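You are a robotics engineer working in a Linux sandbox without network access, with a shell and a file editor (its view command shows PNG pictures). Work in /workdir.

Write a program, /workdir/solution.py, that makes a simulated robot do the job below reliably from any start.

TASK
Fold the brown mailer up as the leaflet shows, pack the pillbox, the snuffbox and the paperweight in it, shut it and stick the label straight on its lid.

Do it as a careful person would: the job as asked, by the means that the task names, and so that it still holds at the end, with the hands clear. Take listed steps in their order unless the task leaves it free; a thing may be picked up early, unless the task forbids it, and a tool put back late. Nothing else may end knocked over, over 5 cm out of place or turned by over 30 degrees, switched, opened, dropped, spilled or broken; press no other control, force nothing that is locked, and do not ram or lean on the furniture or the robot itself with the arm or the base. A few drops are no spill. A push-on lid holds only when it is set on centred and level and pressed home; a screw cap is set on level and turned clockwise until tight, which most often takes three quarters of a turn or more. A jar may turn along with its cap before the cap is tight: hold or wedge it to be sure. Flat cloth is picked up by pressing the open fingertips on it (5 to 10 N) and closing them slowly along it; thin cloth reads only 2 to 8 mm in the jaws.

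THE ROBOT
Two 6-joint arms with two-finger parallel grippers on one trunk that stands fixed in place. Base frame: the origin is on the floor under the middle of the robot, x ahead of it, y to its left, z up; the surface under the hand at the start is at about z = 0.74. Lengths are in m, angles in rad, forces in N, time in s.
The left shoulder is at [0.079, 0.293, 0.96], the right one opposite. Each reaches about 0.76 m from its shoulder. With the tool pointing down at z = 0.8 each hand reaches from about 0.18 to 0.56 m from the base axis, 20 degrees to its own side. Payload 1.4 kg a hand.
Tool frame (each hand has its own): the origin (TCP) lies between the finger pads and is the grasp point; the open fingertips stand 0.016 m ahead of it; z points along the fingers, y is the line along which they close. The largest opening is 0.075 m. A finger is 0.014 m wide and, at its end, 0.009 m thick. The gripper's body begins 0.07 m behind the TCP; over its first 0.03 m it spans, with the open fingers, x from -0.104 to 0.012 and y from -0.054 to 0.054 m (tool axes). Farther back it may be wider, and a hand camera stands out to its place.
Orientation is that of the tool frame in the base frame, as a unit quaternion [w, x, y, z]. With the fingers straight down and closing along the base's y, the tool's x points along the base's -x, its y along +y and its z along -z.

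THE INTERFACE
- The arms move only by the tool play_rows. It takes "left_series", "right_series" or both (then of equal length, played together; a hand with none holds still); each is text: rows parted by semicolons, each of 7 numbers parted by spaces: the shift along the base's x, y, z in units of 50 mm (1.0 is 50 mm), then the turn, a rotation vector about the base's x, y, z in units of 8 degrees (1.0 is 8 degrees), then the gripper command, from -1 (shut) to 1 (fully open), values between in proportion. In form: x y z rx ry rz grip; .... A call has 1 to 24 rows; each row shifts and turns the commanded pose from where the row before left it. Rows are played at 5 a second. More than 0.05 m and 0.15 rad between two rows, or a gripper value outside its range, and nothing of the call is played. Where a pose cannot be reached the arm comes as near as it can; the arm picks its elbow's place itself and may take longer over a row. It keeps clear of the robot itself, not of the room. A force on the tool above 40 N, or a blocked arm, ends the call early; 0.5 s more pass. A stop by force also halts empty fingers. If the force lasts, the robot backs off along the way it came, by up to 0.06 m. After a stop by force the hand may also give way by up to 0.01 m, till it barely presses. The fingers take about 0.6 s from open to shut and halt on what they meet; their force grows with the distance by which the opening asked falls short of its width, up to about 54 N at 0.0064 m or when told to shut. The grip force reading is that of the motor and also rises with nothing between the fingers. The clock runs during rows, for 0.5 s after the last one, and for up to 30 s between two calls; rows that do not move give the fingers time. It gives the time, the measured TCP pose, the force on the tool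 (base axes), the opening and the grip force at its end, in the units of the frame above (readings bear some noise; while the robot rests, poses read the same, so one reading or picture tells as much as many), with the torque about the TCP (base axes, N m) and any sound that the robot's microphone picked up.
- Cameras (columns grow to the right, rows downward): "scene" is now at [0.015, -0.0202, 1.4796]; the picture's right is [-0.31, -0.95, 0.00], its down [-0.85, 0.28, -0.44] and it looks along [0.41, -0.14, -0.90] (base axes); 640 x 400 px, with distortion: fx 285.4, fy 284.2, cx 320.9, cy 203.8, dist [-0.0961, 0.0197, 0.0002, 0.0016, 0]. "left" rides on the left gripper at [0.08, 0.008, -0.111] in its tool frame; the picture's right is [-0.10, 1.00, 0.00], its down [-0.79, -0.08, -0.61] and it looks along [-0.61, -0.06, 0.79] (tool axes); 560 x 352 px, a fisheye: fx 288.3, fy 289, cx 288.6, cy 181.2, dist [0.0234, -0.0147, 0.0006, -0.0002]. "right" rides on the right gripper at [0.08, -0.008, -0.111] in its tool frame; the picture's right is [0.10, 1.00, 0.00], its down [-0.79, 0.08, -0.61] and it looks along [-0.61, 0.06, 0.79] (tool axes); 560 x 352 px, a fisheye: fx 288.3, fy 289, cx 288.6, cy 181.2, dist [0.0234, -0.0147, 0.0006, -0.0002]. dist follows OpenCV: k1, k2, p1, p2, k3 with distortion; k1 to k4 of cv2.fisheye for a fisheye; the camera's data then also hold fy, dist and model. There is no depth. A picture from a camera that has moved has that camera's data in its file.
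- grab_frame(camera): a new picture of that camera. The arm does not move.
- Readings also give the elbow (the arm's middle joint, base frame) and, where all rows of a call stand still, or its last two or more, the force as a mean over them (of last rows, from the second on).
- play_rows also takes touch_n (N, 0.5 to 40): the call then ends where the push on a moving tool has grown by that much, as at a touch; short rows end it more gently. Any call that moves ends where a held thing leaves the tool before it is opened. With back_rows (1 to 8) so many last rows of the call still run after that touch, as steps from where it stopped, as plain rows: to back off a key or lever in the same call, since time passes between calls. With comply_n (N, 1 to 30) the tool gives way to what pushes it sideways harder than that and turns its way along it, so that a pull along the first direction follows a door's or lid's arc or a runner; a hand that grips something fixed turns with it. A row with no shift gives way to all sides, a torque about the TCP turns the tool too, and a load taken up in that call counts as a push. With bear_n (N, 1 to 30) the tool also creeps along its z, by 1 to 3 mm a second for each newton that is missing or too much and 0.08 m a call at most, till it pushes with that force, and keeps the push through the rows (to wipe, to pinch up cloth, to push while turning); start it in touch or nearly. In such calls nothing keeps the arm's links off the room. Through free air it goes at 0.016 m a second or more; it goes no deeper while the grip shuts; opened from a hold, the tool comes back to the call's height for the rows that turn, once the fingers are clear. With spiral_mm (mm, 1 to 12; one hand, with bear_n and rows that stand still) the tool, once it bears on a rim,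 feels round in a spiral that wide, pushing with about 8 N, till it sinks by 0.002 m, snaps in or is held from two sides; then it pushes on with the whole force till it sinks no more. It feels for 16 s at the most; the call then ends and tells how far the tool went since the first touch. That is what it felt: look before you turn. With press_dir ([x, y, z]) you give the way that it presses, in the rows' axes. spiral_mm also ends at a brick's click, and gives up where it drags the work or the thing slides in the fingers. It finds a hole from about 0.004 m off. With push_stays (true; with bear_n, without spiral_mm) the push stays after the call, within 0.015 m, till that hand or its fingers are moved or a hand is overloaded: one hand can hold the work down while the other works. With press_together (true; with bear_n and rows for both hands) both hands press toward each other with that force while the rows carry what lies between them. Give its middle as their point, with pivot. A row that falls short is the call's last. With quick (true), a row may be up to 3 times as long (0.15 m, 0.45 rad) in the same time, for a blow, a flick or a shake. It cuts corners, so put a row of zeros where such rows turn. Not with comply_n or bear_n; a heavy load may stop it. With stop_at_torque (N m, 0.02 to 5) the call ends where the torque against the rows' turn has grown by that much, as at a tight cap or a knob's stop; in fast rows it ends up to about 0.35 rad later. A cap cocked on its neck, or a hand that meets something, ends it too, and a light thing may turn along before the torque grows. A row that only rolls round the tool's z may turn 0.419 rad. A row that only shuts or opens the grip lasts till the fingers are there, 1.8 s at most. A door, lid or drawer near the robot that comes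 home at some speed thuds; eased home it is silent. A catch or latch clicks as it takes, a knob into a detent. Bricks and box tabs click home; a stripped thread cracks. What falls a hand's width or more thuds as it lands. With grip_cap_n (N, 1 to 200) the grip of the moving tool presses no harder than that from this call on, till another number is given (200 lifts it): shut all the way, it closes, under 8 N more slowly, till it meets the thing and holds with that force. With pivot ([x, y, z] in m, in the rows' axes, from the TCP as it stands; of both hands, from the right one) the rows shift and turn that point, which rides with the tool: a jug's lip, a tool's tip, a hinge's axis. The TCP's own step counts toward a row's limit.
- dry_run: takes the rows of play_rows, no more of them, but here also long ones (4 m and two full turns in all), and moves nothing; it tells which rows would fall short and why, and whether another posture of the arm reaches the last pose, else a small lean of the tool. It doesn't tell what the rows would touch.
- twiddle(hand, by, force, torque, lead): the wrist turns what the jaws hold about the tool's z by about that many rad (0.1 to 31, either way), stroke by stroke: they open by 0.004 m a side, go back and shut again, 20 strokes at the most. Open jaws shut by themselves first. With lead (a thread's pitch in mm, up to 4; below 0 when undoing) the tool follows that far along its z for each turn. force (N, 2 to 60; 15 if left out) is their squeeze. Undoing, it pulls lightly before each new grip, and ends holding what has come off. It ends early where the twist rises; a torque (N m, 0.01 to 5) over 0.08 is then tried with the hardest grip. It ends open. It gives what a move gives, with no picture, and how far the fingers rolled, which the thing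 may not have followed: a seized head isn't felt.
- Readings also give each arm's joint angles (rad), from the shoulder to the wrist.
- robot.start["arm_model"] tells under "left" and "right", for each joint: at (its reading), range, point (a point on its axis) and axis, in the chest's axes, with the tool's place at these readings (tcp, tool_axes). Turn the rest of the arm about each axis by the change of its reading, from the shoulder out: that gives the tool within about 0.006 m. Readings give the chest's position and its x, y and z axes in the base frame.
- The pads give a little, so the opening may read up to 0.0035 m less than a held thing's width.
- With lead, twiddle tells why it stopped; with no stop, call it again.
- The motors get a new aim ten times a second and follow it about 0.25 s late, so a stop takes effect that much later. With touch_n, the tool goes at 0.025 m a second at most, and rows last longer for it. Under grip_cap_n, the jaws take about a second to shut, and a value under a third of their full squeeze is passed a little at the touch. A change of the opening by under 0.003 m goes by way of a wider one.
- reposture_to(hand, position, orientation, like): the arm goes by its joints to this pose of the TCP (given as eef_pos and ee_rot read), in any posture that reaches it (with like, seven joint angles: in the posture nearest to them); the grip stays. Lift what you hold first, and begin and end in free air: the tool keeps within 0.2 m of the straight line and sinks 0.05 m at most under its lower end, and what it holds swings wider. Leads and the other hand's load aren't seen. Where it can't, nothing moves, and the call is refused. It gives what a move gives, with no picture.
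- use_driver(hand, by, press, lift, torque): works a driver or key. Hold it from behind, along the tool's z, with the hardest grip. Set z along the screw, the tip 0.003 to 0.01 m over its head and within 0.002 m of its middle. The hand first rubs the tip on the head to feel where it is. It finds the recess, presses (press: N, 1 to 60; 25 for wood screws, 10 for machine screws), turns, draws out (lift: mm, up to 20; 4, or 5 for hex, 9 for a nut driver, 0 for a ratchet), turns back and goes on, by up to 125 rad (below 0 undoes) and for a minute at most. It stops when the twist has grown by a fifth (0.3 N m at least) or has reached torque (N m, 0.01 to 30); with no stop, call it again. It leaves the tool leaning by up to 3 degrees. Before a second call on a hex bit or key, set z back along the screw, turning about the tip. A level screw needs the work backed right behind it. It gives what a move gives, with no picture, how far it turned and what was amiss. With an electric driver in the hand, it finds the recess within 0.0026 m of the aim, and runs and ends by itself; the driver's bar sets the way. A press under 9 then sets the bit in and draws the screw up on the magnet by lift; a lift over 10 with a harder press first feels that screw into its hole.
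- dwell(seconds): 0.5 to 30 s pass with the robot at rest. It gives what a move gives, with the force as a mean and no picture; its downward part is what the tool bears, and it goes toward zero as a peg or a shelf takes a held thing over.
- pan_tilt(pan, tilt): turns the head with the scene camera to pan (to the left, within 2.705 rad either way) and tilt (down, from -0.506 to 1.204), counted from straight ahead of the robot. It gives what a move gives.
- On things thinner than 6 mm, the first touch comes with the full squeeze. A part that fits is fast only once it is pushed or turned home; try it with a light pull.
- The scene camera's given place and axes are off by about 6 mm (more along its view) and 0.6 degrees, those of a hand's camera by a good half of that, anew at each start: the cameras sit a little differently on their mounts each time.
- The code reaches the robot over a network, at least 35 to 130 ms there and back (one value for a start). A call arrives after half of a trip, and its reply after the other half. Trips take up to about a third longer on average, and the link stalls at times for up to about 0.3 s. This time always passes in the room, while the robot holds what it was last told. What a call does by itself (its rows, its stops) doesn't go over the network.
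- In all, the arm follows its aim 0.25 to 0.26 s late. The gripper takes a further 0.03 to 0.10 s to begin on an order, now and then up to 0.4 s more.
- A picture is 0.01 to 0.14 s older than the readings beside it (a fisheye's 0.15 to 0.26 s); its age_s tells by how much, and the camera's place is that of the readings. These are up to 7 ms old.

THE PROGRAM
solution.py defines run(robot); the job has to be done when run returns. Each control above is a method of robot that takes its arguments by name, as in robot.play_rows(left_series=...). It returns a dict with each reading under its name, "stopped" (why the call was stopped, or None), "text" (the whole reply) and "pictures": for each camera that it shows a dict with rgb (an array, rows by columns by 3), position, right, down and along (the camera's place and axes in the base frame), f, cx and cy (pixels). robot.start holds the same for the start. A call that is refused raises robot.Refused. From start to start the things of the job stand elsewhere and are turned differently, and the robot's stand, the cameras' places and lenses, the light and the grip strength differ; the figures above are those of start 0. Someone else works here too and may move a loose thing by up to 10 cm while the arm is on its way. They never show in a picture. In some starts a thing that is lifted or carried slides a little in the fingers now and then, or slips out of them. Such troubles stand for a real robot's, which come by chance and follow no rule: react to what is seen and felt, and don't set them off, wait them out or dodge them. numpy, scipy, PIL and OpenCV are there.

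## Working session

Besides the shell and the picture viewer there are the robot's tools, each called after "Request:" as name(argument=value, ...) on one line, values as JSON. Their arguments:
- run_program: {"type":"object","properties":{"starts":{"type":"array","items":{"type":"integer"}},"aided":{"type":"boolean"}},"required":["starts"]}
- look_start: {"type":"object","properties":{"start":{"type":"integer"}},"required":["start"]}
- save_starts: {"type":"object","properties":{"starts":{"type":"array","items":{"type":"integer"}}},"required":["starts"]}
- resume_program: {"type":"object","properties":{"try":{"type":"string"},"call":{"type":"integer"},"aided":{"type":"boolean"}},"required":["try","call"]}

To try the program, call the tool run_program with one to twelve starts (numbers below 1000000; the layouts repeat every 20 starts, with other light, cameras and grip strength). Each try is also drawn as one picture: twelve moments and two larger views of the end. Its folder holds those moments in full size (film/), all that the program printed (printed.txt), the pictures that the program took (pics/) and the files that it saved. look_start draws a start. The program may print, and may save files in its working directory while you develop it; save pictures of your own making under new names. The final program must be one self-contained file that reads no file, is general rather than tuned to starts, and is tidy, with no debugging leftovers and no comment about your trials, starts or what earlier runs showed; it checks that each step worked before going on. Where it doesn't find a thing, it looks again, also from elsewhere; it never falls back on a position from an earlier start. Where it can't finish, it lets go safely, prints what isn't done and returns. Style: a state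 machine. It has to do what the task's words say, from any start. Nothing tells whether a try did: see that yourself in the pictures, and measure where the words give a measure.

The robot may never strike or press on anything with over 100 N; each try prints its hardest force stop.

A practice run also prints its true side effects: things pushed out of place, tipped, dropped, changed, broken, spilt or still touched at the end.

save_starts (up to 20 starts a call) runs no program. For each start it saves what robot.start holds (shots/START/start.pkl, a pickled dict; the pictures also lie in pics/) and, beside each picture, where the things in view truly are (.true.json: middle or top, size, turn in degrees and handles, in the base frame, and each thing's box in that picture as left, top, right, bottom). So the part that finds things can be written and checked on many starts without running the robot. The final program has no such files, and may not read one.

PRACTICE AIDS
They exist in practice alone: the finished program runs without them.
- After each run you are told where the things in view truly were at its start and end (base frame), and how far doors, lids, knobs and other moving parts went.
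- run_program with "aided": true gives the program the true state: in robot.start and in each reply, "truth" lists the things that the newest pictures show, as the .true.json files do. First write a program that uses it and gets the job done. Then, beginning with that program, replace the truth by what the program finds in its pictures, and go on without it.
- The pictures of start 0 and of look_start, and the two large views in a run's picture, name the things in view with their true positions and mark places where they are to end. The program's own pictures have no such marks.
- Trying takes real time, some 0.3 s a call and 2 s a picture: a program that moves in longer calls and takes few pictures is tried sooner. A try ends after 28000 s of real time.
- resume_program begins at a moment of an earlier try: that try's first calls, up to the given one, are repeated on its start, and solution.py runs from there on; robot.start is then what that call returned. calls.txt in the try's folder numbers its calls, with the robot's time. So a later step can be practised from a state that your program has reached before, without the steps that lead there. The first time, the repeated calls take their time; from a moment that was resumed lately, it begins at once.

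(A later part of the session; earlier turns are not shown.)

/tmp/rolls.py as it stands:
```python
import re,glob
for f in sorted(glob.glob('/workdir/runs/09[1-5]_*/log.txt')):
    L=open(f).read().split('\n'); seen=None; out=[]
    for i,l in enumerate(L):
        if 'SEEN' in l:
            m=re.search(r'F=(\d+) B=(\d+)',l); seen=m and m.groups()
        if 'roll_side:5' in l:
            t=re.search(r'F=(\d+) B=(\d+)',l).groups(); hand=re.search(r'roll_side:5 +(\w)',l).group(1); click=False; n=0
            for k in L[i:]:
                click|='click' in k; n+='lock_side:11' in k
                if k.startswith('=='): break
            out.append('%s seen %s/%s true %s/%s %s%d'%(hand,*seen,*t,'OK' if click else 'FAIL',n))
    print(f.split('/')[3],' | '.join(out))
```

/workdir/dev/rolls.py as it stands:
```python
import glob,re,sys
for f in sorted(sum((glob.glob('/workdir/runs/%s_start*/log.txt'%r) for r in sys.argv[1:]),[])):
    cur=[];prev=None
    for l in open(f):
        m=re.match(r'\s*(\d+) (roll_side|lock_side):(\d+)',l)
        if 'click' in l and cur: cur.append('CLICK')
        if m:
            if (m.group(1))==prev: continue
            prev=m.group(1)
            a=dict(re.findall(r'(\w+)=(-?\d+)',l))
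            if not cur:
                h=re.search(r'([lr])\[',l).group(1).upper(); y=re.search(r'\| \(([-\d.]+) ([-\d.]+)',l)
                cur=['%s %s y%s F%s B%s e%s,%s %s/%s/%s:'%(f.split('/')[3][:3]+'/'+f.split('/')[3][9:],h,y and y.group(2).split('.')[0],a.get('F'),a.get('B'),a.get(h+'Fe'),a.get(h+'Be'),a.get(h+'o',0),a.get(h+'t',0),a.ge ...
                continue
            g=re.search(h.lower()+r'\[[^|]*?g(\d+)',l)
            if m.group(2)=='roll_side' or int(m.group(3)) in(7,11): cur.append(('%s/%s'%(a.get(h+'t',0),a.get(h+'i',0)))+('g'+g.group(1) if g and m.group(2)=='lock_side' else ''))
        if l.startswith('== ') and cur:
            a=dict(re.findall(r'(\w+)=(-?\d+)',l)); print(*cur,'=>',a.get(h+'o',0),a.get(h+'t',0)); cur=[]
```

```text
truly, at the start (base frame, m): brown mailer middle [0.295, -0.026, 0.741], turned -86.0 degrees; pillbox middle [0.462, 0.172, 0.751], turned 75.0 degrees; brown mailer inside top [0.299, -0.026, 0.743], turned -86.0 degrees; snuffbox middle [0.511, 0.357, 0.751], turned -85.0 degrees; paperweight middle [0.416, 0.352, 0.751], turned -119.0 degrees; label middle [0.375, -0.325, 0.815], turned -112.0 degrees; brown mailer front wall middle [0.217, -0.031, 0.741], turned to 0.0 degrees (shut 90.0, open 0.0); brown mailer right front ear middle [0.226, -0.148, 0.741], turned to -0.0 degrees (shut 90.0, open 0.0); brown mailer right outer wall middle [0.304, -0.152, 0.741], turned to -0.0 degrees (shut 90.0, open 0.0); brown mailer back wall middle [0.374, -0.021, 0.741], turned to -0.0 degrees (shut 90.0, open 0.0); brown mailer right wall top middle [0.306, -0.183, 0.741], turned to -0.0 degrees (shut 90.0, open 0.0); brown mailer right back ear middle [0.381, -0.138, 0.741], turned to 0.0 degrees (shut 90.0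, open 0.0); brown mailer left front ear middle [0.21, 0.086, 0.741], turned to -0.0 degrees (shut 90.0, open 0.0); brown mailer right inner wall middle [0.308, -0.212, 0.741], turned to 0.0 degrees (shut 90.0, open 0.0); brown mailer left outer wall middle [0.287, 0.1, 0.741], turned to -0.0 degrees (shut 90.0, open 0.0); brown mailer left back ear middle [0.365, 0.096, 0.741], turned to 0.0 degrees (shut 90.0, open 0.0)
truly, at the end (base frame, m): label middle [0.432, -0.021, 0.796], turned -61.0 degrees; label feeder middle [0.417, -0.342, 0.777], turned -112.0 degrees; brown mailer left wall top middle [0.365, 0.081, 0.797], turned to 83.1 degrees (shut 90.0, open 0.0); brown mailer left outer wall middle [0.363, 0.084, 0.769], turned to 89.5 degrees (shut 90.0, open 0.0); brown mailer left inner wall middle [0.367, 0.078, 0.771], turned to 96.1 degrees (shut 90.0, open 0.0); brown mailer left lid wing middle [0.369, 0.074, 0.774], turned to 88.9 degrees (shut 90.0, open 0.0); brown mailer right wall top middle [0.459, -0.084, 0.797], turned to 83.5 degrees (shut 90.0, open 0.0); brown mailer right outer wall middle [0.461, -0.087, 0.769], turned to 89.5 degrees (shut 90.0, open 0.0); brown mailer right inner wall middle [0.457, -0.081, 0.771], turned to 95.7 degrees (shut 90.0, open 0.0)
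truly, parts that move: brown mailer front wall turns from 90 (shut) to 0 (open) degrees: 0 at the start, 0 to 148 on the way, 89 at the end; brown mailer right front ear turns from 90 (shut) to 0 (open) degrees: -0 at the start, -27.5 to 145.8 on the way, 89.4 at the end; brown mailer right outer wall turns from 90 (shut) to 0 (open) degrees: -0 at the start, -0 to 90.7 on the way, 89.5 at the end; brown mailer back wall turns from 90 (shut) to 0 (open) degrees: -0 at the start, -0 to 151.4 on the way, 91.4 at the end; brown mailer right wall top turns from 90 (shut) to 0 (open) degrees: -0 at the start, -0.5 to 99.3 on the way, 83.5 at the end; brown mailer right back ear turns from 90 (shut) to 0 (open) degrees: 0 at the start, -47 to 150.6 on the way, 89.4 at the end; brown mailer left front ear turns from 90 (shut) to 0 (open) degrees: -0 at the start, -27.5 to 153.6 on the way, 89.4 at the end; brown mailer right inner wall turns from 90 (shut) to 0 (open) degrees: 0 at the start, 0 to 106.8 on the way, 95.7 at the end
end t=1059 cpu=91 F=89 B=91 lid=91 tuck=88 Lw=89 Rw=89 | (412.0 -1.5 29.7)

start 167: the program ran to its end; ended at 1065 s after 536 calls; force stops 1, the hardest at 40 N; side effects: none; picture: runs/096_start167/film.png
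truly, at the start (base frame, m): brown mailer middle [0.3, -0.03, 0.741], turned -94.0 degrees; pillbox middle [0.383, 0.213, 0.751], turned -12.0 degrees; brown mailer inside top [0.304, -0.03, 0.743], turned -94.0 degrees; snuffbox middle [0.431, 0.354, 0.751], turned -105.0 degrees; paperweight middle [0.268, 0.238, 0.751], turned 43.0 degrees; label middle [0.389, -0.351, 0.815], turned -97.0 degrees; brown mailer front wall middle [0.221, -0.024, 0.741], turned to 0.0 degrees (shut 90.0, open 0.0); brown mailer right outer wall middle [0.29, -0.155, 0.741], turned to -0.0 degrees (shut 90.0, open 0.0); brown mailer right front ear middle [0.214, -0.141, 0.741], turned to -0.0 degrees (shut 90.0, open 0.0); brown mailer back wall middle [0.379, -0.035, 0.741], turned to -0.0 degrees (shut 90.0, open 0.0); brown mailer right wall top middle [0.288, -0.186, 0.741], turned to -0.0 degrees (shut 90.0, open 0.0); brown mailer right back ear middle [0.368, -0.152, 0.741], turned to 0.0 degrees (shut 90.0, open 0.0); brown mailer left front ear middle [0.231, 0.093, 0.741], turned to -0.0 degrees (shut 90.0, open 0.0); brown mailer right inner wall middle [0.286, -0.216, 0.741], turned to 0.0 degrees (shut 90.0, open 0.0); brown mailer left outer wall middle [0.309, 0.096, 0.741], turned to -0.0 degrees (shut 90.0, open 0.0); brown mailer left inner wall middle [0.313, 0.157, 0.741], turned to -0.0 degrees (shut 90.0, open 0.0)
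truly, at the end (base frame, m): label middle [0.441, -0.024, 0.796], turned -59.0 degrees; label feeder middle [0.434, -0.356, 0.777], turned -97.0 degrees; brown mailer left wall top middle [0.374, 0.078, 0.797], turned to 84.9 degrees (shut 90.0, open 0.0); brown mailer left outer wall middle [0.372, 0.081, 0.769], turned to 89.5 degrees (shut 90.0, open 0.0); brown mailer left inner wall middle [0.376, 0.075, 0.77], turned to 94.4 degrees (shut 90.0, open 0.0); brown mailer left lid wing middle [0.378, 0.071, 0.774], turned to 88.9 degrees (shut 90.0, open 0.0); brown mailer right wall top middle [0.468, -0.088, 0.797], turned to 84.2 degrees (shut 90.0, open 0.0); brown mailer right outer wall middle [0.469, -0.091, 0.769], turned to 89.5 degrees (shut 90.0, open 0.0); brown mailer right inner wall middle [0.466, -0.085, 0.771], turned to 95.0 degrees (shut 90.0, open 0.0); brown mailer right lid wing middle [0.464, -0.081, 0.774], turned to 88.9 degrees (shut 90.0, open 0.0)
truly, parts that move: brown mailer front wall turns from 90 (shut) to 0 (open) degrees: 0 at the start, 0 to 145.9 on the way, 88.9 at the end; brown mailer right outer wall turns from 90 (shut) to 0 (open) degrees: -0 at the start, -0 to 90.6 on the way, 89.5 at the end; brown mailer right front ear turns from 90 (shut) to 0 (open) degrees: -0 at the start, -21.5 to 156.1 on the way, 89.4 at the end; brown mailer back wall turns from 90 (shut) to 0 (open) degrees: -0 at the start, -0 to 153 on the way, 91.4 at the end; brown mailer right wall top turns from 90 (shut) to 0 (open) degrees: -0 at the start, -0.6 to 99.2 on the way, 84.2 at the end; brown mailer right back ear turns from 90 (shut) to 0 (open) degrees: 0 at the start, -51.4 to 153.2 on the way, 89.5 at the end; brown mailer left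 front ear turns from 90 (shut) to 0 (open) degrees: -0 at the start, -21.5 to 155.7 on the way, 89.4 at the end; brown mailer right inner wall turns from 90 (shut) to 0 (open) degrees: 0 at the start, 0 to 108.8 on the way, 95 at the end
FORCED
end t=1064 cpu=95 F=89 B=91 lid=91 tuck=88 Lw=89 Rw=89 | (420.8 -5.0 29.4)

start 169: the program ran to its end; ended at 1055 s after 527 calls; force stops 1, the hardest at 40 N; side effects: none; picture: runs/096_start169/film.png
truly, at the start (base frame, m): brown mailer middle [0.344, 0.06, 0.741], turned -75.0 degrees; pillbox middle [0.632, 0.274, 0.751], turned 78.0 degrees; brown mailer inside top [0.348, 0.061, 0.743], turned -75.0 degrees; snuffbox middle [0.359, 0.376, 0.751], turned 16.0 degrees; paperweight middle [0.433, 0.281, 0.751], turned -127.0 degrees; label middle [0.403, -0.24, 0.815], turned -123.0 degrees; brown mailer right front ear middle [0.299, -0.073, 0.741], turned to -0.0 degrees (shut 90.0, open 0.0); brown mailer front wall middle [0.268, 0.04, 0.741], turned to 0.0 degrees (shut 90.0, open 0.0); brown mailer left inner wall middle [0.296, 0.241, 0.741], turned to -0.0 degrees (shut 90.0, open 0.0); brown mailer right outer wall middle [0.376, -0.062, 0.741], turned to -0.0 degrees (shut 90.0, open 0.0); brown mailer left wall top middle [0.304, 0.212, 0.741], turned to -0.0 degrees (shut 90.0, open 0.0); brown mailer right wall top middle [0.384, -0.092, 0.741], turned to -0.0 degrees (shut 90.0, open 0.0); brown mailer left outer wall middle [0.312, 0.182, 0.741], turned to -0.0 degrees (shut 90.0, open 0.0); brown mailer right inner wall middle [0.392, -0.121, 0.741], turned to 0.0 degrees (shut 90.0, open 0.0); brown mailer left front ear middle [0.239, 0.154, 0.741], turned to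 -0.0 degrees (shut 90.0, open 0.0); brown mailer left back ear middle [0.389, 0.193, 0.741], turned to 0.0 degrees (shut 90.0, open 0.0)
truly, at the end (base frame, m): label middle [0.44, -0.012, 0.796], turned -56.0 degrees; label feeder middle [0.442, -0.264, 0.777], turned -123.0 degrees; brown mailer left wall top middle [0.378, 0.09, 0.797], turned to 81.2 degrees (shut 90.0, open 0.0); brown mailer left outer wall middle [0.377, 0.093, 0.769], turned to 89.6 degrees (shut 90.0, open 0.0); brown mailer left inner wall middle [0.38, 0.086, 0.771], turned to 98.0 degrees (shut 90.0, open 0.0); brown mailer left lid wing middle [0.383, 0.083, 0.774], turned to 88.9 degrees (shut 90.0, open 0.0); brown mailer right wall top middle [0.476, -0.074, 0.797], turned to 82.8 degrees (shut 90.0, open 0.0); brown mailer right outer wall middle [0.477, -0.077, 0.769], turned to 89.5 degrees (shut 90.0, open 0.0); brown mailer right inner wall middle [0.474, -0.071, 0.771], turned to 96.4 degrees (shut 90.0, open 0.0); brown mailer right lid wing middle [0.472, -0.067, 0.774], turned to 88.9 degrees (shut 90.0, open 0.0)
truly, parts that move: brown mailer right front ear turns from 90 (shut) to 0 (open) degrees: -0 at the start, -23.9 to 146.4 on the way, 89.4 at the end; brown mailer front wall turns from 90 (shut) to 0 (open) degrees: 0 at the start, 0 to 146.8 on the way, 89 at the end; brown mailer left inner wall turns from 90 (shut) to 0 (open) degrees: -0 at the start, -0 to 109.9 on the way, 98 at the end; brown mailer right outer wall turns from 90 (shut) to 0 (open) degrees: -0 at the start, -0 to 90.5 on the way, 89.5 at the end; brown mailer left wall top turns from 90 (shut) to 0 (open) degrees: -0 at the start, -0.9 to 99.2 on the way, 81.2 at the end; brown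 mailer right wall top turns from 90 (shut) to 0 (open) degrees: -0 at the start, -0.5 to 99.2 on the way, 82.8 at the end; brown mailer left outer wall turns from 90 (shut) to 0 (open) degrees: -0 at the start, -0.1 to 90.5 on the way, 89.6 at the end; brown mailer right inner wall turns from 90 (shut) to 0 (open) degrees: 0 at the start, 0 to 109.9 on the way, 96.4 at the end
end t=1055 cpu=96 F=89 B=91 lid=91 tuck=88 Lw=89 Rw=89 | (427.0 7.9 30.7)

start 170: the program ran to its end; ended at 1069 s after 516 calls; force stops 0; side effects: none; picture: runs/096_start170/film.png
truly, at the start (base frame, m): brown mailer middle [0.324, -0.1, 0.741], turned -68.0 degrees; pillbox middle [0.289, 0.154, 0.751], turned 179.0 degrees; brown mailer inside top [0.327, -0.099, 0.743], turned -68.0 degrees; snuffbox middle [0.391, 0.14, 0.751], turned 11.0 degrees; paperweight middle [0.469, 0.112, 0.751], turned 85.0 degrees; label middle [0.309, -0.46, 0.815], turned -80.0 degrees; brown mailer right front ear middle [0.295, -0.238, 0.741], turned to -0.0 degrees (shut 90.0, open 0.0); brown mailer right outer wall middle [0.37, -0.217, 0.741], turned to -0.0 degrees (shut 90.0, open 0.0); brown mailer right wall top middle [0.382, -0.246, 0.741], turned to -0.0 degrees (shut 90.0, open 0.0); brown mailer right inner wall middle [0.393, -0.274, 0.741], turned to 0.0 degrees (shut 90.0, open 0.0); brown mailer front wall middle [0.251, -0.129, 0.741], turned to 0.0 degrees (shut 90.0, open 0.0); brown mailer right back ear middle [0.439, -0.18, 0.741], turned to 0.0 degrees (shut 90.0, open 0.0); brown mailer back wall middle [0.397, -0.071, 0.741], turned to -0.0 degrees (shut 90.0, open 0.0); label feeder middle [0.353, -0.452, 0.777], turned -80.0 degrees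; brown mailer right lid wing middle [0.509, -0.141, 0.741], turned to 0.0 degrees (shut 90.0, open 0.0); brown mailer lid middle [0.469, -0.042, 0.741], turned to -0.0 degrees (shut 90.0, open 0.0)
truly, at the end (base frame, m): label middle [0.438, -0.028, 0.796], turned -60.0 degrees; label feeder middle [0.353, -0.452, 0.777], turned -80.0 degrees; brown mailer left wall top middle [0.375, 0.075, 0.797], turned to 82.1 degrees (shut 90.0, open 0.0); brown mailer left outer wall middle [0.374, 0.078, 0.769], turned to 89.5 degrees (shut 90.0, open 0.0); brown mailer left inner wall middle [0.377, 0.072, 0.771], turned to 97.1 degrees (shut 90.0, open 0.0); brown mailer left lid wing middle [0.38, 0.069, 0.774], turned to 88.9 degrees (shut 90.0, open 0.0); brown mailer right wall top middle [0.472, -0.089, 0.797], turned to 83.0 degrees (shut 90.0, open 0.0); brown mailer right outer wall middle [0.474, -0.092, 0.769], turned to 89.5 degrees (shut 90.0, open 0.0); brown mailer right inner wall middle [0.47, -0.086, 0.771], turned to 96.2 degrees (shut 90.0, open 0.0)
truly, parts that move: brown mailer right front ear turns from 90 (shut) to 0 (open) degrees: -0 at the start, -26.4 to 151.8 on the way, 89.4 at the end; brown mailer right outer wall turns from 90 (shut) to 0 (open) degrees: -0 at the start, -0.1 to 90.5 on the way, 89.5 at the end; brown mailer right wall top turns from 90 (shut) to 0 (open) degrees: -0 at the start, -0.6 to 99.4 on the way, 83 at the end; brown mailer right inner wall turns from 90 (shut) to 0 (open) degrees: 0 at the start, 0 to 109.9 on the way, 96.2 at the end; brown mailer front wall turns from 90 (shut) to 0 (open) degrees: 0 at the start, 0 to 147.7 on the way, 88.4 at the end; brown mailer right back ear turns from 90 (shut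) to 0 (open) degrees: 0 at the start, -45.3 to 152.4 on the way, 89.5 at the end; brown mailer back wall turns from 90 (shut) to 0 (open) degrees: -0 at the start, -0 to 151 on the way, 91.4 at the end; brown mailer right lid wing turns from 90 (shut) to 0 (open) degrees: 0 at the start, -0.4 to 142.5 on the way, 88.9 at the end
FORCED
end t=1069 cpu=92 F=88 B=91 lid=91 tuck=88 Lw=89 Rw=89 | (423.7 -7.0 30.5)

start 172: the program ran to its end; ended at 1084 s after 522 calls; force stops 0; side effects: none; picture: runs/096_start172/film.png
truly, at the start (base frame, m): brown mailer middle [0.285, 0.063, 0.741], turned -117.0 degrees; pillbox middle [0.279, 0.43, 0.751], turned 85.0 degrees; brown mailer inside top [0.289, 0.061, 0.743], turned -117.0 degrees; snuffbox middle [0.295, 0.307, 0.751], turned -13.0 degrees; paperweight middle [0.383, 0.391, 0.751], turned -144.0 degrees; label middle [0.251, -0.25, 0.815], turned -125.0 degrees; label feeder middle [0.288, -0.276, 0.777], turned -125.0 degrees; brown mailer left inner wall middle [0.37, 0.23, 0.741], turned to -0.0 degrees (shut 90.0, open 0.0); brown mailer left front ear middle [0.27, 0.203, 0.741], turned to -0.0 degrees (shut 90.0, open 0.0); brown mailer left wall top middle [0.357, 0.203, 0.741], turned to -0.0 degrees (shut 90.0, open 0.0); brown mailer right lid wing middle [0.376, -0.103, 0.741], turned to 0.0 degrees (shut 90.0, open 0.0); brown mailer left outer wall middle [0.343, 0.175, 0.741], turned to -0.0 degrees (shut 90.0, open 0.0); brown mailer right inner wall middle [0.2, -0.103, 0.741], turned to 0.0 degrees (shut 90.0, open 0.0); brown mailer right back ear middle [0.301, -0.076, 0.741], turned to 0.0 degrees (shut 90.0, open 0.0); brown mailer right wall top middle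 [0.214, -0.076, 0.741], turned to -0.0 degrees (shut 90.0, open 0.0); brown mailer right outer wall middle [0.228, -0.049, 0.741], turned to -0.0 degrees (shut 90.0, open 0.0)
truly, at the end (base frame, m): label middle [0.429, -0.029, 0.796], turned -62.0 degrees; label feeder middle [0.288, -0.276, 0.777], turned -125.0 degrees; brown mailer left wall top middle [0.373, 0.077, 0.797], turned to 81.0 degrees (shut 90.0, open 0.0); brown mailer left outer wall middle [0.371, 0.08, 0.769], turned to 89.6 degrees (shut 90.0, open 0.0); brown mailer left inner wall middle [0.375, 0.074, 0.771], turned to 98.2 degrees (shut 90.0, open 0.0); brown mailer left lid wing middle [0.377, 0.07, 0.774], turned to 88.9 degrees (shut 90.0, open 0.0); brown mailer right wall top middle [0.464, -0.091, 0.797], turned to 80.5 degrees (shut 90.0, open 0.0); brown mailer right outer wall middle [0.465, -0.093, 0.769], turned to 89.6 degrees (shut 90.0, open 0.0); brown mailer right inner wall middle [0.462, -0.087, 0.771], turned to 98.6 degrees (shut 90.0, open 0.0)
truly, parts that move: brown mailer left inner wall turns from 90 (shut) to 0 (open) degrees: -0 at the start, -0 to 110.7 on the way, 98.2 at the end; brown mailer left front ear turns from 90 (shut) to 0 (open) degrees: -0 at the start, -23.3 to 151.3 on the way, 89.4 at the end; brown mailer left wall top turns from 90 (shut) to 0 (open) degrees: -0 at the start, -0.8 to 97.2 on the way, 81 at the end; brown mailer right lid wing turns from 90 (shut) to 0 (open) degrees: 0 at the start, -0.5 to 142.4 on the way, 88.9 at the end; brown mailer left outer wall turns from 90 (shut) to 0 (open) degrees: -0 at the start, -0.1 to 90.5 on the way, 89.6 at the end; brown mailer right inner wall turns from 90 (shut) to 0 (open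) degrees: 0 at the start, -0.1 to 111.2 on the way, 98.6 at the end; brown mailer right back ear turns from 90 (shut) to 0 (open) degrees: 0 at the start, -42.7 to 148.8 on the way, 89.5 at the end; brown mailer right wall top turns from 90 (shut) to 0 (open) degrees: -0 at the start, -0.5 to 95.5 on the way, 80.5 at the end
FORCED
end t=1083 cpu=95 F=89 B=91 lid=91 tuck=88 Lw=89 Rw=89 | (418.3 -6.7 28.5)

start 174: the program ran to its end; ended at 1011 s after 508 calls; force stops 0; side effects: none; picture: runs/096_start174/film.png
truly, at the start (base frame, m): brown mailer middle [0.208, 0.09, 0.741], turned -90.0 degrees; pillbox middle [0.218, 0.499, 0.751], turned -69.0 degrees; brown mailer inside top [0.212, 0.09, 0.743], turned -90.0 degrees; snuffbox middle [0.355, 0.329, 0.751], turned 148.0 degrees; paperweight middle [0.376, 0.444, 0.751], turned 172.0 degrees; label middle [0.334, -0.255, 0.815], turned -115.0 degrees; brown mailer back wall middle [0.287, 0.09, 0.741], turned to -0.0 degrees (shut 90.0, open 0.0); brown mailer right back ear middle [0.285, -0.027, 0.741], turned to 0.0 degrees (shut 90.0, open 0.0); brown mailer right outer wall middle [0.208, -0.036, 0.741], turned to -0.0 degrees (shut 90.0, open 0.0); brown mailer right lid wing middle [0.365, -0.017, 0.741], turned to 0.0 degrees (shut 90.0, open 0.0); brown mailer lid middle [0.364, 0.09, 0.741], turned to -0.0 degrees (shut 90.0, open 0.0); brown mailer right wall top middle [0.208, -0.067, 0.741], turned to -0.0 degrees (shut 90.0, open 0.0); brown mailer left inner wall middle [0.208, 0.277, 0.741], turned to 0.0 degrees (shut 90.0, open 0.0); brown mailer right inner wall middle [0.208, -0.097, 0.741], turned to 0.0 degrees (shut 90.0, open 0.0); brown mailer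 front wall middle [0.129, 0.09, 0.741], turned to -0.0 degrees (shut 90.0, open 0.0); brown mailer left wall top middle [0.208, 0.247, 0.741], turned to -0.0 degrees (shut 90.0, open 0.0)
truly, at the end (base frame, m): label middle [0.437, -0.012, 0.796], turned -60.0 degrees; label feeder middle [0.376, -0.275, 0.777], turned -115.0 degrees; brown mailer left wall top middle [0.369, 0.086, 0.797], turned to 87.5 degrees (shut 90.0, open 0.0); brown mailer left outer wall middle [0.367, 0.089, 0.769], turned to 89.5 degrees (shut 90.0, open 0.0); brown mailer left inner wall middle [0.371, 0.083, 0.77], turned to 91.7 degrees (shut 90.0, open 0.0); brown mailer left lid wing middle [0.373, 0.08, 0.774], turned to 88.9 degrees (shut 90.0, open 0.0); brown mailer right wall top middle [0.466, -0.078, 0.797], turned to 84.7 degrees (shut 90.0, open 0.0); brown mailer right outer wall middle [0.468, -0.08, 0.769], turned to 89.5 degrees (shut 90.0, open 0.0); brown mailer right inner wall middle [0.464, -0.074, 0.77], turned to 94.5 degrees (shut 90.0, open 0.0); brown mailer right lid wing middle [0.462, -0.071, 0.774], turned to 88.9 degrees (shut 90.0, open 0.0); brown mailer front wall middle [0.373, -0.022, 0.769], turned to 88.9 degrees (shut 90.0, open 0.0)
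truly, parts that move: brown mailer back wall turns from 90 (shut) to 0 (open) degrees: -0 at the start, -0 to 150.9 on the way, 91.4 at the end; brown mailer right back ear turns from 90 (shut) to 0 (open) degrees: 0 at the start, -43.8 to 147.3 on the way, 89.4 at the end; brown mailer right outer wall turns from 90 (shut) to 0 (open) degrees: -0 at the start, -0 to 90.6 on the way, 89.5 at the end; brown mailer right lid wing turns from 90 (shut) to 0 (open) degrees: 0 at the start, -0.4 to 143.4 on the way, 88.9 at the end; brown mailer lid turns from 90 (shut) to 0 (open) degrees: -0 at the start, -1.6 to 91.5 on the way, 91.2 at the end; brown mailer right wall top turns from 90 (shut) to 0 (open) degrees: -0 at the start, -0.6 to 98.8 on the way, 84.7 at the end; brown mailer left inner wall turns from 90 (shut) to 0 (open) degrees: 0 at the start, 0 to 110 on the way, 91.7 at the end; brown mailer right inner wall turns from 90 (shut) to 0 (open) degrees: 0 at the start, 0 to 106.5 on the way, 94.5 at the end
end t=1011 cpu=92 F=89 B=91 lid=91 tuck=88 Lw=89 Rw=89 | (417.5 4.4 30.7)

start 176: the program ran to its end; ended at 1085 s after 526 calls; force stops 2, the hardest at 40 N; side effects: none; picture: runs/096_start176/film.png
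truly, at the start (base frame, m): brown mailer middle [0.369, -0.034, 0.741], turned -101.0 degrees; pillbox middle [0.295, 0.306, 0.751], turned -124.0 degrees; brown mailer inside top [0.373, -0.035, 0.743], turned -101.0 degrees; snuffbox middle [0.502, 0.289, 0.751], turned -43.0 degrees; paperweight middle [0.364, 0.264, 0.751], turned -109.0 degrees; label middle [0.346, -0.382, 0.815], turned -68.0 degrees; brown mailer left inner wall middle [0.406, 0.149, 0.741], turned to -0.0 degrees (shut 90.0, open 0.0); brown mailer left wall top middle [0.4, 0.12, 0.741], turned to -0.0 degrees (shut 90.0, open 0.0); brown mailer left front ear middle [0.316, 0.096, 0.741], turned to -0.0 degrees (shut 90.0, open 0.0); brown mailer left outer wall middle [0.394, 0.09, 0.741], turned to -0.0 degrees (shut 90.0, open 0.0); brown mailer left back ear middle [0.469, 0.066, 0.741], turned to 0.0 degrees (shut 90.0, open 0.0); brown mailer front wall middle [0.292, -0.018, 0.741], turned to 0.0 degrees (shut 90.0, open 0.0); brown mailer right front ear middle [0.27, -0.134, 0.741], turned to -0.0 degrees (shut 90.0, open 0.0); brown mailer right outer wall middle [0.345, -0.157, 0.741], turned to -0.0 degrees (shut 90.0, open 0.0); brown mailer right wall top middle [0.339, -0.188, 0.741], turned to -0.0 degrees (shut 90.0, open 0.0); brown mailer right inner wall middle [0.333, -0.217, 0.741], turned to 0.0 degrees (shut 90.0, open 0.0)
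truly, at the end (base frame, m): label middle [0.438, -0.007, 0.796], turned -61.0 degrees; label feeder middle [0.388, -0.365, 0.777], turned -68.0 degrees; brown mailer left wall top middle [0.375, 0.096, 0.797], turned to 81.7 degrees (shut 90.0, open 0.0); brown mailer left outer wall middle [0.374, 0.099, 0.769], turned to 89.5 degrees (shut 90.0, open 0.0); brown mailer left inner wall middle [0.377, 0.093, 0.771], turned to 97.5 degrees (shut 90.0, open 0.0); brown mailer left lid wing middle [0.38, 0.089, 0.774], turned to 88.9 degrees (shut 90.0, open 0.0); brown mailer right wall top middle [0.471, -0.069, 0.797], turned to 83.6 degrees (shut 90.0, open 0.0); brown mailer right outer wall middle [0.473, -0.071, 0.769], turned to 89.5 degrees (shut 90.0, open 0.0); brown mailer right inner wall middle [0.469, -0.065, 0.771], turned to 95.6 degrees (shut 90.0, open 0.0); brown mailer right lid wing middle [0.468, -0.062, 0.774], turned to 88.9 degrees (shut 90.0, open 0.0)
truly, parts that move: brown mailer left inner wall turns from 90 (shut) to 0 (open) degrees: -0 at the start, -0 to 110.7 on the way, 97.5 at the end; brown mailer left wall top turns from 90 (shut) to 0 (open) degrees: -0 at the start, -0.7 to 98.4 on the way, 81.7 at the end; brown mailer left front ear turns from 90 (shut) to 0 (open) degrees: -0 at the start, -25.1 to 150.9 on the way, 89.4 at the end; brown mailer left outer wall turns from 90 (shut) to 0 (open) degrees: -0 at the start, -0.1 to 90.5 on the way, 89.5 at the end; brown mailer left back ear turns from 90 (shut) to 0 (open) degrees: 0 at the start, -50.1 to 150.8 on the way, 89.4 at the end; brown mailer front wall turns from 90 (shut) to 0 (open) degrees: 0 at the start, 0 to 147.2 on the way, 89 at the end; brown mailer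 right front ear turns from 90 (shut) to 0 (open) degrees: -0 at the start, -25.1 to 149.4 on the way, 89.4 at the end; brown mailer right outer wall turns from 90 (shut) to 0 (open) degrees: -0 at the start, -0.1 to 90.7 on the way, 89.5 at the end
FORCED
end t=1085 cpu=91 F=89 B=91 lid=91 tuck=88 Lw=89 Rw=89 | (423.2 13.8 30.2)

start 177: the program ran to its end; ended at 1065 s after 521 calls; force stops 1, the hardest at 40 N; side effects: none; picture: runs/096_start177/film.png
truly, at the start (base frame, m): brown mailer middle [0.27, -0.012, 0.741], turned -73.0 degrees; pillbox middle [0.213, 0.335, 0.751], turned -85.0 degrees; brown mailer inside top [0.274, -0.011, 0.743], turned -73.0 degrees; snuffbox middle [0.329, 0.216, 0.751], turned 19.0 degrees; paperweight middle [0.252, 0.232, 0.751], turned -21.0 degrees; label middle [0.463, -0.358, 0.815], turned -71.0 degrees; brown mailer left back ear middle [0.31, 0.123, 0.741], turned to 0.0 degrees (shut 90.0, open 0.0); brown mailer right outer wall middle [0.306, -0.133, 0.741], turned to -0.0 degrees (shut 90.0, open 0.0); brown mailer right front ear middle [0.229, -0.147, 0.741], turned to -0.0 degrees (shut 90.0, open 0.0); brown mailer front wall middle [0.194, -0.035, 0.741], turned to 0.0 degrees (shut 90.0, open 0.0); brown mailer left lid wing middle [0.389, 0.135, 0.741], turned to 0.0 degrees (shut 90.0, open 0.0); brown mailer left inner wall middle [0.216, 0.167, 0.741], turned to -0.0 degrees (shut 90.0, open 0.0); brown mailer right wall top middle [0.315, -0.162, 0.741], turned to -0.0 degrees (shut 90.0, open 0.0); brown mailer left wall top middle [0.225, 0.138, 0.741], turned to -0.0 degrees (shut 90.0, open 0.0); brown mailer right back ear middle [0.378, -0.102, 0.741], turned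 to 0.0 degrees (shut 90.0, open 0.0); brown mailer left outer wall middle [0.234, 0.109, 0.741], turned to -0.0 degrees (shut 90.0, open 0.0)
truly, at the end (base frame, m): label middle [0.429, -0.027, 0.796], turned -61.0 degrees; label feeder middle [0.505, -0.343, 0.777], turned -71.0 degrees; brown mailer left wall top middle [0.363, 0.077, 0.797], turned to 81.9 degrees (shut 90.0, open 0.0); brown mailer left outer wall middle [0.362, 0.08, 0.769], turned to 89.5 degrees (shut 90.0, open 0.0); brown mailer left inner wall middle [0.365, 0.073, 0.771], turned to 97.3 degrees (shut 90.0, open 0.0); brown mailer left lid wing middle [0.368, 0.07, 0.774], turned to 88.9 degrees (shut 90.0, open 0.0); brown mailer right wall top middle [0.458, -0.089, 0.797], turned to 81.3 degrees (shut 90.0, open 0.0); brown mailer right outer wall middle [0.46, -0.091, 0.769], turned to 89.5 degrees (shut 90.0, open 0.0); brown mailer right inner wall middle [0.456, -0.085, 0.771], turned to 97.9 degrees (shut 90.0, open 0.0)
truly, parts that move: brown mailer left back ear turns from 90 (shut) to 0 (open) degrees: 0 at the start, -47.1 to 155.5 on the way, 89.5 at the end; brown mailer right outer wall turns from 90 (shut) to 0 (open) degrees: -0 at the start, -0 to 90.5 on the way, 89.5 at the end; brown mailer right front ear turns from 90 (shut) to 0 (open) degrees: -0 at the start, -22.5 to 148 on the way, 89.4 at the end; brown mailer front wall turns from 90 (shut) to 0 (open) degrees: 0 at the start, 0 to 146.3 on the way, 89.7 at the end; brown mailer left lid wing turns from 90 (shut) to 0 (open) degrees: 0 at the start, 0 to 141.2 on the way, 88.9 at the end; brown mailer left inner wall turns from 90 (shut) to 0 (open) degrees: -0 at the start, -0 to 110.7 on the way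, 97.3 at the end; brown mailer right wall top turns from 90 (shut) to 0 (open) degrees: -0 at the start, -0.6 to 99.1 on the way, 81.3 at the end; brown mailer left wall top turns from 90 (shut) to 0 (open) degrees: -0 at the start, -0.8 to 98.3 on the way, 81.9 at the end
end t=1065 cpu=92 F=90 B=91 lid=92 tuck=88 Lw=89 Rw=89 | (410.7 -5.8 29.8)

start 178: the program ran to its end; ended at 1107 s after 552 calls; force stops 0; side effects: none; picture: runs/096_start178/film.png
truly, at the start (base frame, m): brown mailer middle [0.366, 0.024, 0.741], turned -88.0 degrees; pillbox middle [0.281, 0.282, 0.751], turned 143.0 degrees; brown mailer inside top [0.37, 0.024, 0.743], turned -88.0 degrees; snuffbox middle [0.4, 0.284, 0.751], turned 130.0 degrees; paperweight middle [0.48, 0.285, 0.751], turned 120.0 degrees; label middle [0.505, -0.415, 0.815], turned -120.0 degrees; brown mailer right front ear middle [0.293, -0.097, 0.741], turned to -0.0 degrees (shut 90.0, open 0.0); brown mailer left inner wall middle [0.358, 0.21, 0.741], turned to -0.0 degrees (shut 90.0, open 0.0); brown mailer right outer wall middle [0.371, -0.102, 0.741], turned to -0.0 degrees (shut 90.0, open 0.0); brown mailer left wall top middle [0.36, 0.18, 0.741], turned to -0.0 degrees (shut 90.0, open 0.0); brown mailer right wall top middle [0.373, -0.133, 0.741], turned to -0.0 degrees (shut 90.0, open 0.0); brown mailer right inner wall middle [0.374, -0.163, 0.741], turned to 0.0 degrees (shut 90.0, open 0.0); brown mailer left outer wall middle [0.361, 0.15, 0.741], turned to -0.0 degrees (shut 90.0, open 0.0); brown mailer left front ear middle [0.284, 0.138, 0.741], turned to -0.0 degrees (shut 90.0, open 0.0); brown mailer right back ear middle [0.448, -0.09, 0.741],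 turned to 0.0 degrees (shut 90.0, open 0.0); brown mailer front wall middle [0.287, 0.02, 0.741], turned to 0.0 degrees (shut 90.0, open 0.0)
truly, at the end (base frame, m): label middle [0.426, -0.022, 0.796], turned -61.0 degrees; label feeder middle [0.545, -0.438, 0.777], turned -120.0 degrees; brown mailer left wall top middle [0.367, 0.083, 0.797], turned to 84.4 degrees (shut 90.0, open 0.0); brown mailer left outer wall middle [0.366, 0.086, 0.769], turned to 89.5 degrees (shut 90.0, open 0.0); brown mailer left inner wall middle [0.369, 0.079, 0.77], turned to 94.8 degrees (shut 90.0, open 0.0); brown mailer left lid wing middle [0.372, 0.076, 0.774], turned to 88.9 degrees (shut 90.0, open 0.0); brown mailer right wall top middle [0.459, -0.084, 0.797], turned to 84.8 degrees (shut 90.0, open 0.0); brown mailer right outer wall middle [0.461, -0.087, 0.769], turned to 89.5 degrees (shut 90.0, open 0.0); brown mailer right inner wall middle [0.457, -0.081, 0.77], turned to 94.4 degrees (shut 90.0, open 0.0); brown mailer right lid wing middle [0.456, -0.077, 0.774], turned to 88.9 degrees (shut 90.0, open 0.0)
truly, parts that move: brown mailer right front ear turns from 90 (shut) to 0 (open) degrees: -0 at the start, -22.6 to 146.2 on the way, 89.4 at the end; brown mailer left inner wall turns from 90 (shut) to 0 (open) degrees: -0 at the start, -0 to 106 on the way, 94.8 at the end; brown mailer right outer wall turns from 90 (shut) to 0 (open) degrees: -0 at the start, -0 to 90.7 on the way, 89.5 at the end; brown mailer left wall top turns from 90 (shut) to 0 (open) degrees: -0 at the start, -0.8 to 99.4 on the way, 84.4 at the end; brown mailer right wall top turns from 90 (shut) to 0 (open) degrees: -0 at the start, -0.4 to 99 on the way, 84.8 at the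 end; brown mailer right inner wall turns from 90 (shut) to 0 (open) degrees: 0 at the start, 0 to 113.9 on the way, 94.4 at the end; brown mailer left outer wall turns from 90 (shut) to 0 (open) degrees: -0 at the start, -0.1 to 90.6 on the way, 89.5 at the end; brown mailer left front ear turns from 90 (shut) to 0 (open) degrees: -0 at the start, -22.6 to 155.2 on the way, 89.4 at the end
end t=1106 cpu=95 F=89 B=91 lid=91 tuck=88 Lw=89 Rw=89 | (413.2 -0.7 28.8)
```

```bash
cd /workdir && cp -r src dev/src_096; for r in runs/096_*; do echo "$(basename $r) $(grep -c FORCED $r/log.txt) $(grep -E "wedge_tuck|lower_lid" $r/log.txt | sed -E 's/.*lid=([0-9]+) tuck=([0-9]+).*/\1:\2/' | tr '\n' ' ') | $(grep -E '^== shut_lid' $r/log.txt | sed -E 's/.*(F=[0-9]+ B=[0-9]+ lid=[0-9]+).*\((.*)\).*/\1 (\2)/' | tr '\n' ';')"; grep -E "LABEL AT|ONLID|SLIP|^repeats|LET GO|FAIL" $r/log.txt | tr '\n' ' ' | sed -E "s/ +/ /g; s/'clear the table': [0-9], //; s/'roll in the right wall': 4, //; s/'roll in the left wall': 3,? ?//; s/'rolls': 2, //" | cut -c1-330; echo; done; python3 /tmp/rolls.py | tail -0; sed -i 's/09\[1-5\]/09[6-9]/' /tmp/rolls.py; python3 /tmp/rolls.py
```

```text
096_start160 0 2:45 7:124 34:126 59:124 67:117 67:117  | F=84 B=91 lid=91 (387.9 2.2 -3.9);F=89 B=91 lid=91 (388.1 2.4 -4.1);
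 SLIP (-6.4 0.8 -0.2) Hold(roll=-90, slant=0, pitch=55) ONLID (5.3 -1.3 -0.5) LABEL AT [ 7. -27. 56.] 0 3 Hold(roll=-90, slant=0, pitch=55) repeats {'slide the blank into place': 2, 'slide the mailer into place': 2, 'shut the lid': 2} 

096_start162 1 1:46 6:128 4:138 21:133 46:134 68:129  | F=89 B=91 lid=91 (398.5 -11.4 -4.1);F=89 B=91 lid=91 (401.5 -10.7 -3.3);
 SLIP (-3.5 -1.0 -0.2) Hold(roll=-90, slant=0, pitch=55) ONLID (2.2 0.6 -0.8) LABEL AT [ 4. -26. 56.] 0 3 Hold(roll=-90, slant=0, pitch=55) repeats {'slide the blank into place': 2, 'slide the mailer into place': 3, 'shut the lid': 2} 

096_start164 1 4:45 10:123 7:137 23:129 50:126 68:126  | F=85 B=91 lid=91 (389.5 3.8 -2.1);F=89 B=91 lid=92 (390.0 4.0 -2.4);
 SLIP (-4.2 0.9 -0.6) Hold(roll=-90, slant=0, pitch=55) ONLID (1.9 1.5 -0.2) LABEL AT [ 4. -25. 56.] 0 3 Hold(roll=-90, slant=0, pitch=55) repeats {'slide the blank into place': 2, 'slide the mailer into place': 4, 'shut the lid': 2} 

096_start166 0 1:46 5:128 30:134 53:133 67:127 67:127  | F=88 B=91 lid=91 (386.2 3.2 -4.9);F=90 B=91 lid=92 (387.0 3.6 -4.8);
 SLIP (-6.7 0.9 1.2) Hold(roll=90, slant=15, pitch=55) ONLID (5.8 -0.4 -1.6) LABEL AT [ 8. -27. 56.] -1 3 Hold(roll=90, slant=15, pitch=55) repeats {'slide the mailer into place': 2, 'roll in the left wall': 4, 'shut the lid': 2} 

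096_start167 1 10:42 25:120 21:129 29:123 50:123 50:123 67:121 67:121  | F=85 B=91 lid=91 (397.1 3.3 1.1);F=89 B=91 lid=92 (399.0 3.7 1.2);
 SLIP (-8.1 -1.1 -1.4) Hold(roll=-90, slant=-30, pitch=55) ONLID (6.1 -0.4 0.7) LABEL AT [ 8. -26. 56.] 2 3 Hold(roll=-90, slant=-30, pitch=55) repeats {'slide the mailer into place': 4, 'lift the front wall': 2, 'shut the lid': 2} 

096_start169 0 1:45 5:129 29:132 51:132 68:128  | F=88 B=91 lid=91 (386.1 41.1 -1.8);F=89 B=91 lid=91 (386.6 41.3 -2.1);
 SLIP (-0.9 -1.8 -3.7) Hold(roll=90, slant=0, pitch=55) ONLID (-1.7 2.1 2.7) LABEL AT [ 1. -24. 56.] 3 3 Hold(roll=90, slant=0, pitch=55) repeats {'slide the mailer into place': 2, 'roll in the right wall': 5, 'raise the right wall': 2, 'shut the lid': 2} 

096_start170 1 1:47 6:126 4:139 20:133 47:130 67:124 67:124  | F=88 B=91 lid=91 (397.5 -8.4 -2.7);F=89 B=90 lid=93 (399.5 -8.1 -3.3);
 SLIP (0.2 -1.1 0.2) Hold(roll=-90, slant=0, pitch=55) ONLID (-1.1 1.0 -1.0) LABEL AT [ 2. -25. 56.] -1 3 Hold(roll=-90, slant=0, pitch=55) repeats {'slide the blank into place': 2, 'slide the mailer into place': 2, 'shut the lid': 2} 

096_start172 1 1:47 6:128 4:140 21:134 45:134 67:130  | F=89 B=91 lid=91 (399.8 30.4 -2.5);F=89 B=91 lid=92 (400.5 30.5 -2.7);
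 SLIP (-0.2 -0.1 -1.2) Hold(roll=90, slant=30, pitch=55) ONLID (-3.3 1.4 -1.5) LABEL AT [ -1. -25. 56.] 0 3 Hold(roll=90, slant=30, pitch=55) repeats {'lift the back wall': 2, 'slide the mailer into place': 2, 'shut the lid': 2} 

096_start174 0 1:46 5:128 29:136 52:136 64:133  | F=89 B=91 lid=91 (383.4 26.7 -3.8);F=89 B=91 lid=92 (386.4 27.5 -3.0);
 SLIP (-4.5 -2.0 0.7) Hold(roll=90, slant=15, pitch=55) ONLID (6.1 1.3 -1.2) LABEL AT [ 8. -24. 56.] -1 3 Hold(roll=90, slant=15, pitch=55) repeats {'slide the mailer into place': 3, 'pack the pillbox': 2, 'shut the lid': 2} 

096_start176 1 3:45 8:127 5:139 21:133 45:133 66:131  | F=89 B=91 lid=91 (394.1 11.6 -2.9);F=89 B=91 lid=92 (394.8 11.8 -2.9);
 SLIP (-1.7 -0.0 0.1) Hold(roll=-90, slant=0, pitch=55) ONLID (0.4 0.8 -1.4) LABEL AT [ 2. -25. 56.] -1 3 Hold(roll=-90, slant=0, pitch=55) repeats {'slide the mailer into place': 2, 'roll in the left wall': 4, 'shut the lid': 2} 

096_start177 0 1:46 6:129 31:133 55:135 67:131  | F=89 B=91 lid=91 (383.4 -10.8 -5.9);F=91 B=89 lid=93 (385.6 -10.6 -6.7);
 SLIP (-3.7 0.8 0.5) Hold(roll=-90, slant=0, pitch=55) ONLID (2.6 -1.0 -1.7) LABEL AT [ 5. -27. 56.] -1 3 Hold(roll=-90, slant=0, pitch=55) repeats {'slide the mailer into place': 2, 'shut the lid': 2} 

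096_start178 0 1:45 5:126 32:128 56:127 66:122 66:122  | F=85 B=91 lid=91 (394.0 -8.6 -2.4);F=89 B=91 lid=91 (395.4 -8.3 -2.2);
 SLIP (-2.2 -1.2 -1.0) Hold(roll=-90, slant=0, pitch=55) ONLID (-0.6 1.0 -0.6) LABEL AT [ 1. -25. 56.] 0 3 Hold(roll=-90, slant=0, pitch=55) repeats {'slide the mailer into place': 3, 'roll in the right wall': 6, 'nudges': 2, 'rolls': 3, 'shut the lid': 2} 

096_start160 r seen 85/90 true 87/88 OK3 | l seen 85/89 true 86/88 OK3
096_start162 r seen 85/87 true 86/86 OK3 | l seen 88/86 true 89/86 OK4
096_start164 r seen 86/89 true 87/88 OK4 | l seen 86/89 true 87/87 OK4
096_start166 r seen 86/90 true 87/89 OK4 | l seen 86/89 true 86/88 OK2
096_start167 r seen 86/89 true 87/88 OK4 | l seen 86/89 true 87/87 OK3
096_start169 r seen 85/89 true 86/88 OK3 | l seen 85/89 true 86/88 OK2
096_start170 r seen 87/90 true 88/89 OK3 | l seen 87/90 true 88/89 OK3
096_start172 r seen 85/87 true 85/85 OK2 | l seen 85/86 true 86/86 OK3
096_start174 r seen 85/89 true 86/88 OK4 | l seen 85/89 true 86/88 OK3
096_start176 r seen 87/91 true 87/90 OK5 | l seen 87/91 true 87/89 OK2
096_start177 r seen 86/90 true 87/88 OK2 | l seen 85/89 true 86/88 OK3
096_start178 r seen 86/89 true 86/88 FAIL5 | r seen 86/91 true 87/89 OK4 | l seen 86/90 true 87/88 OK4
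```

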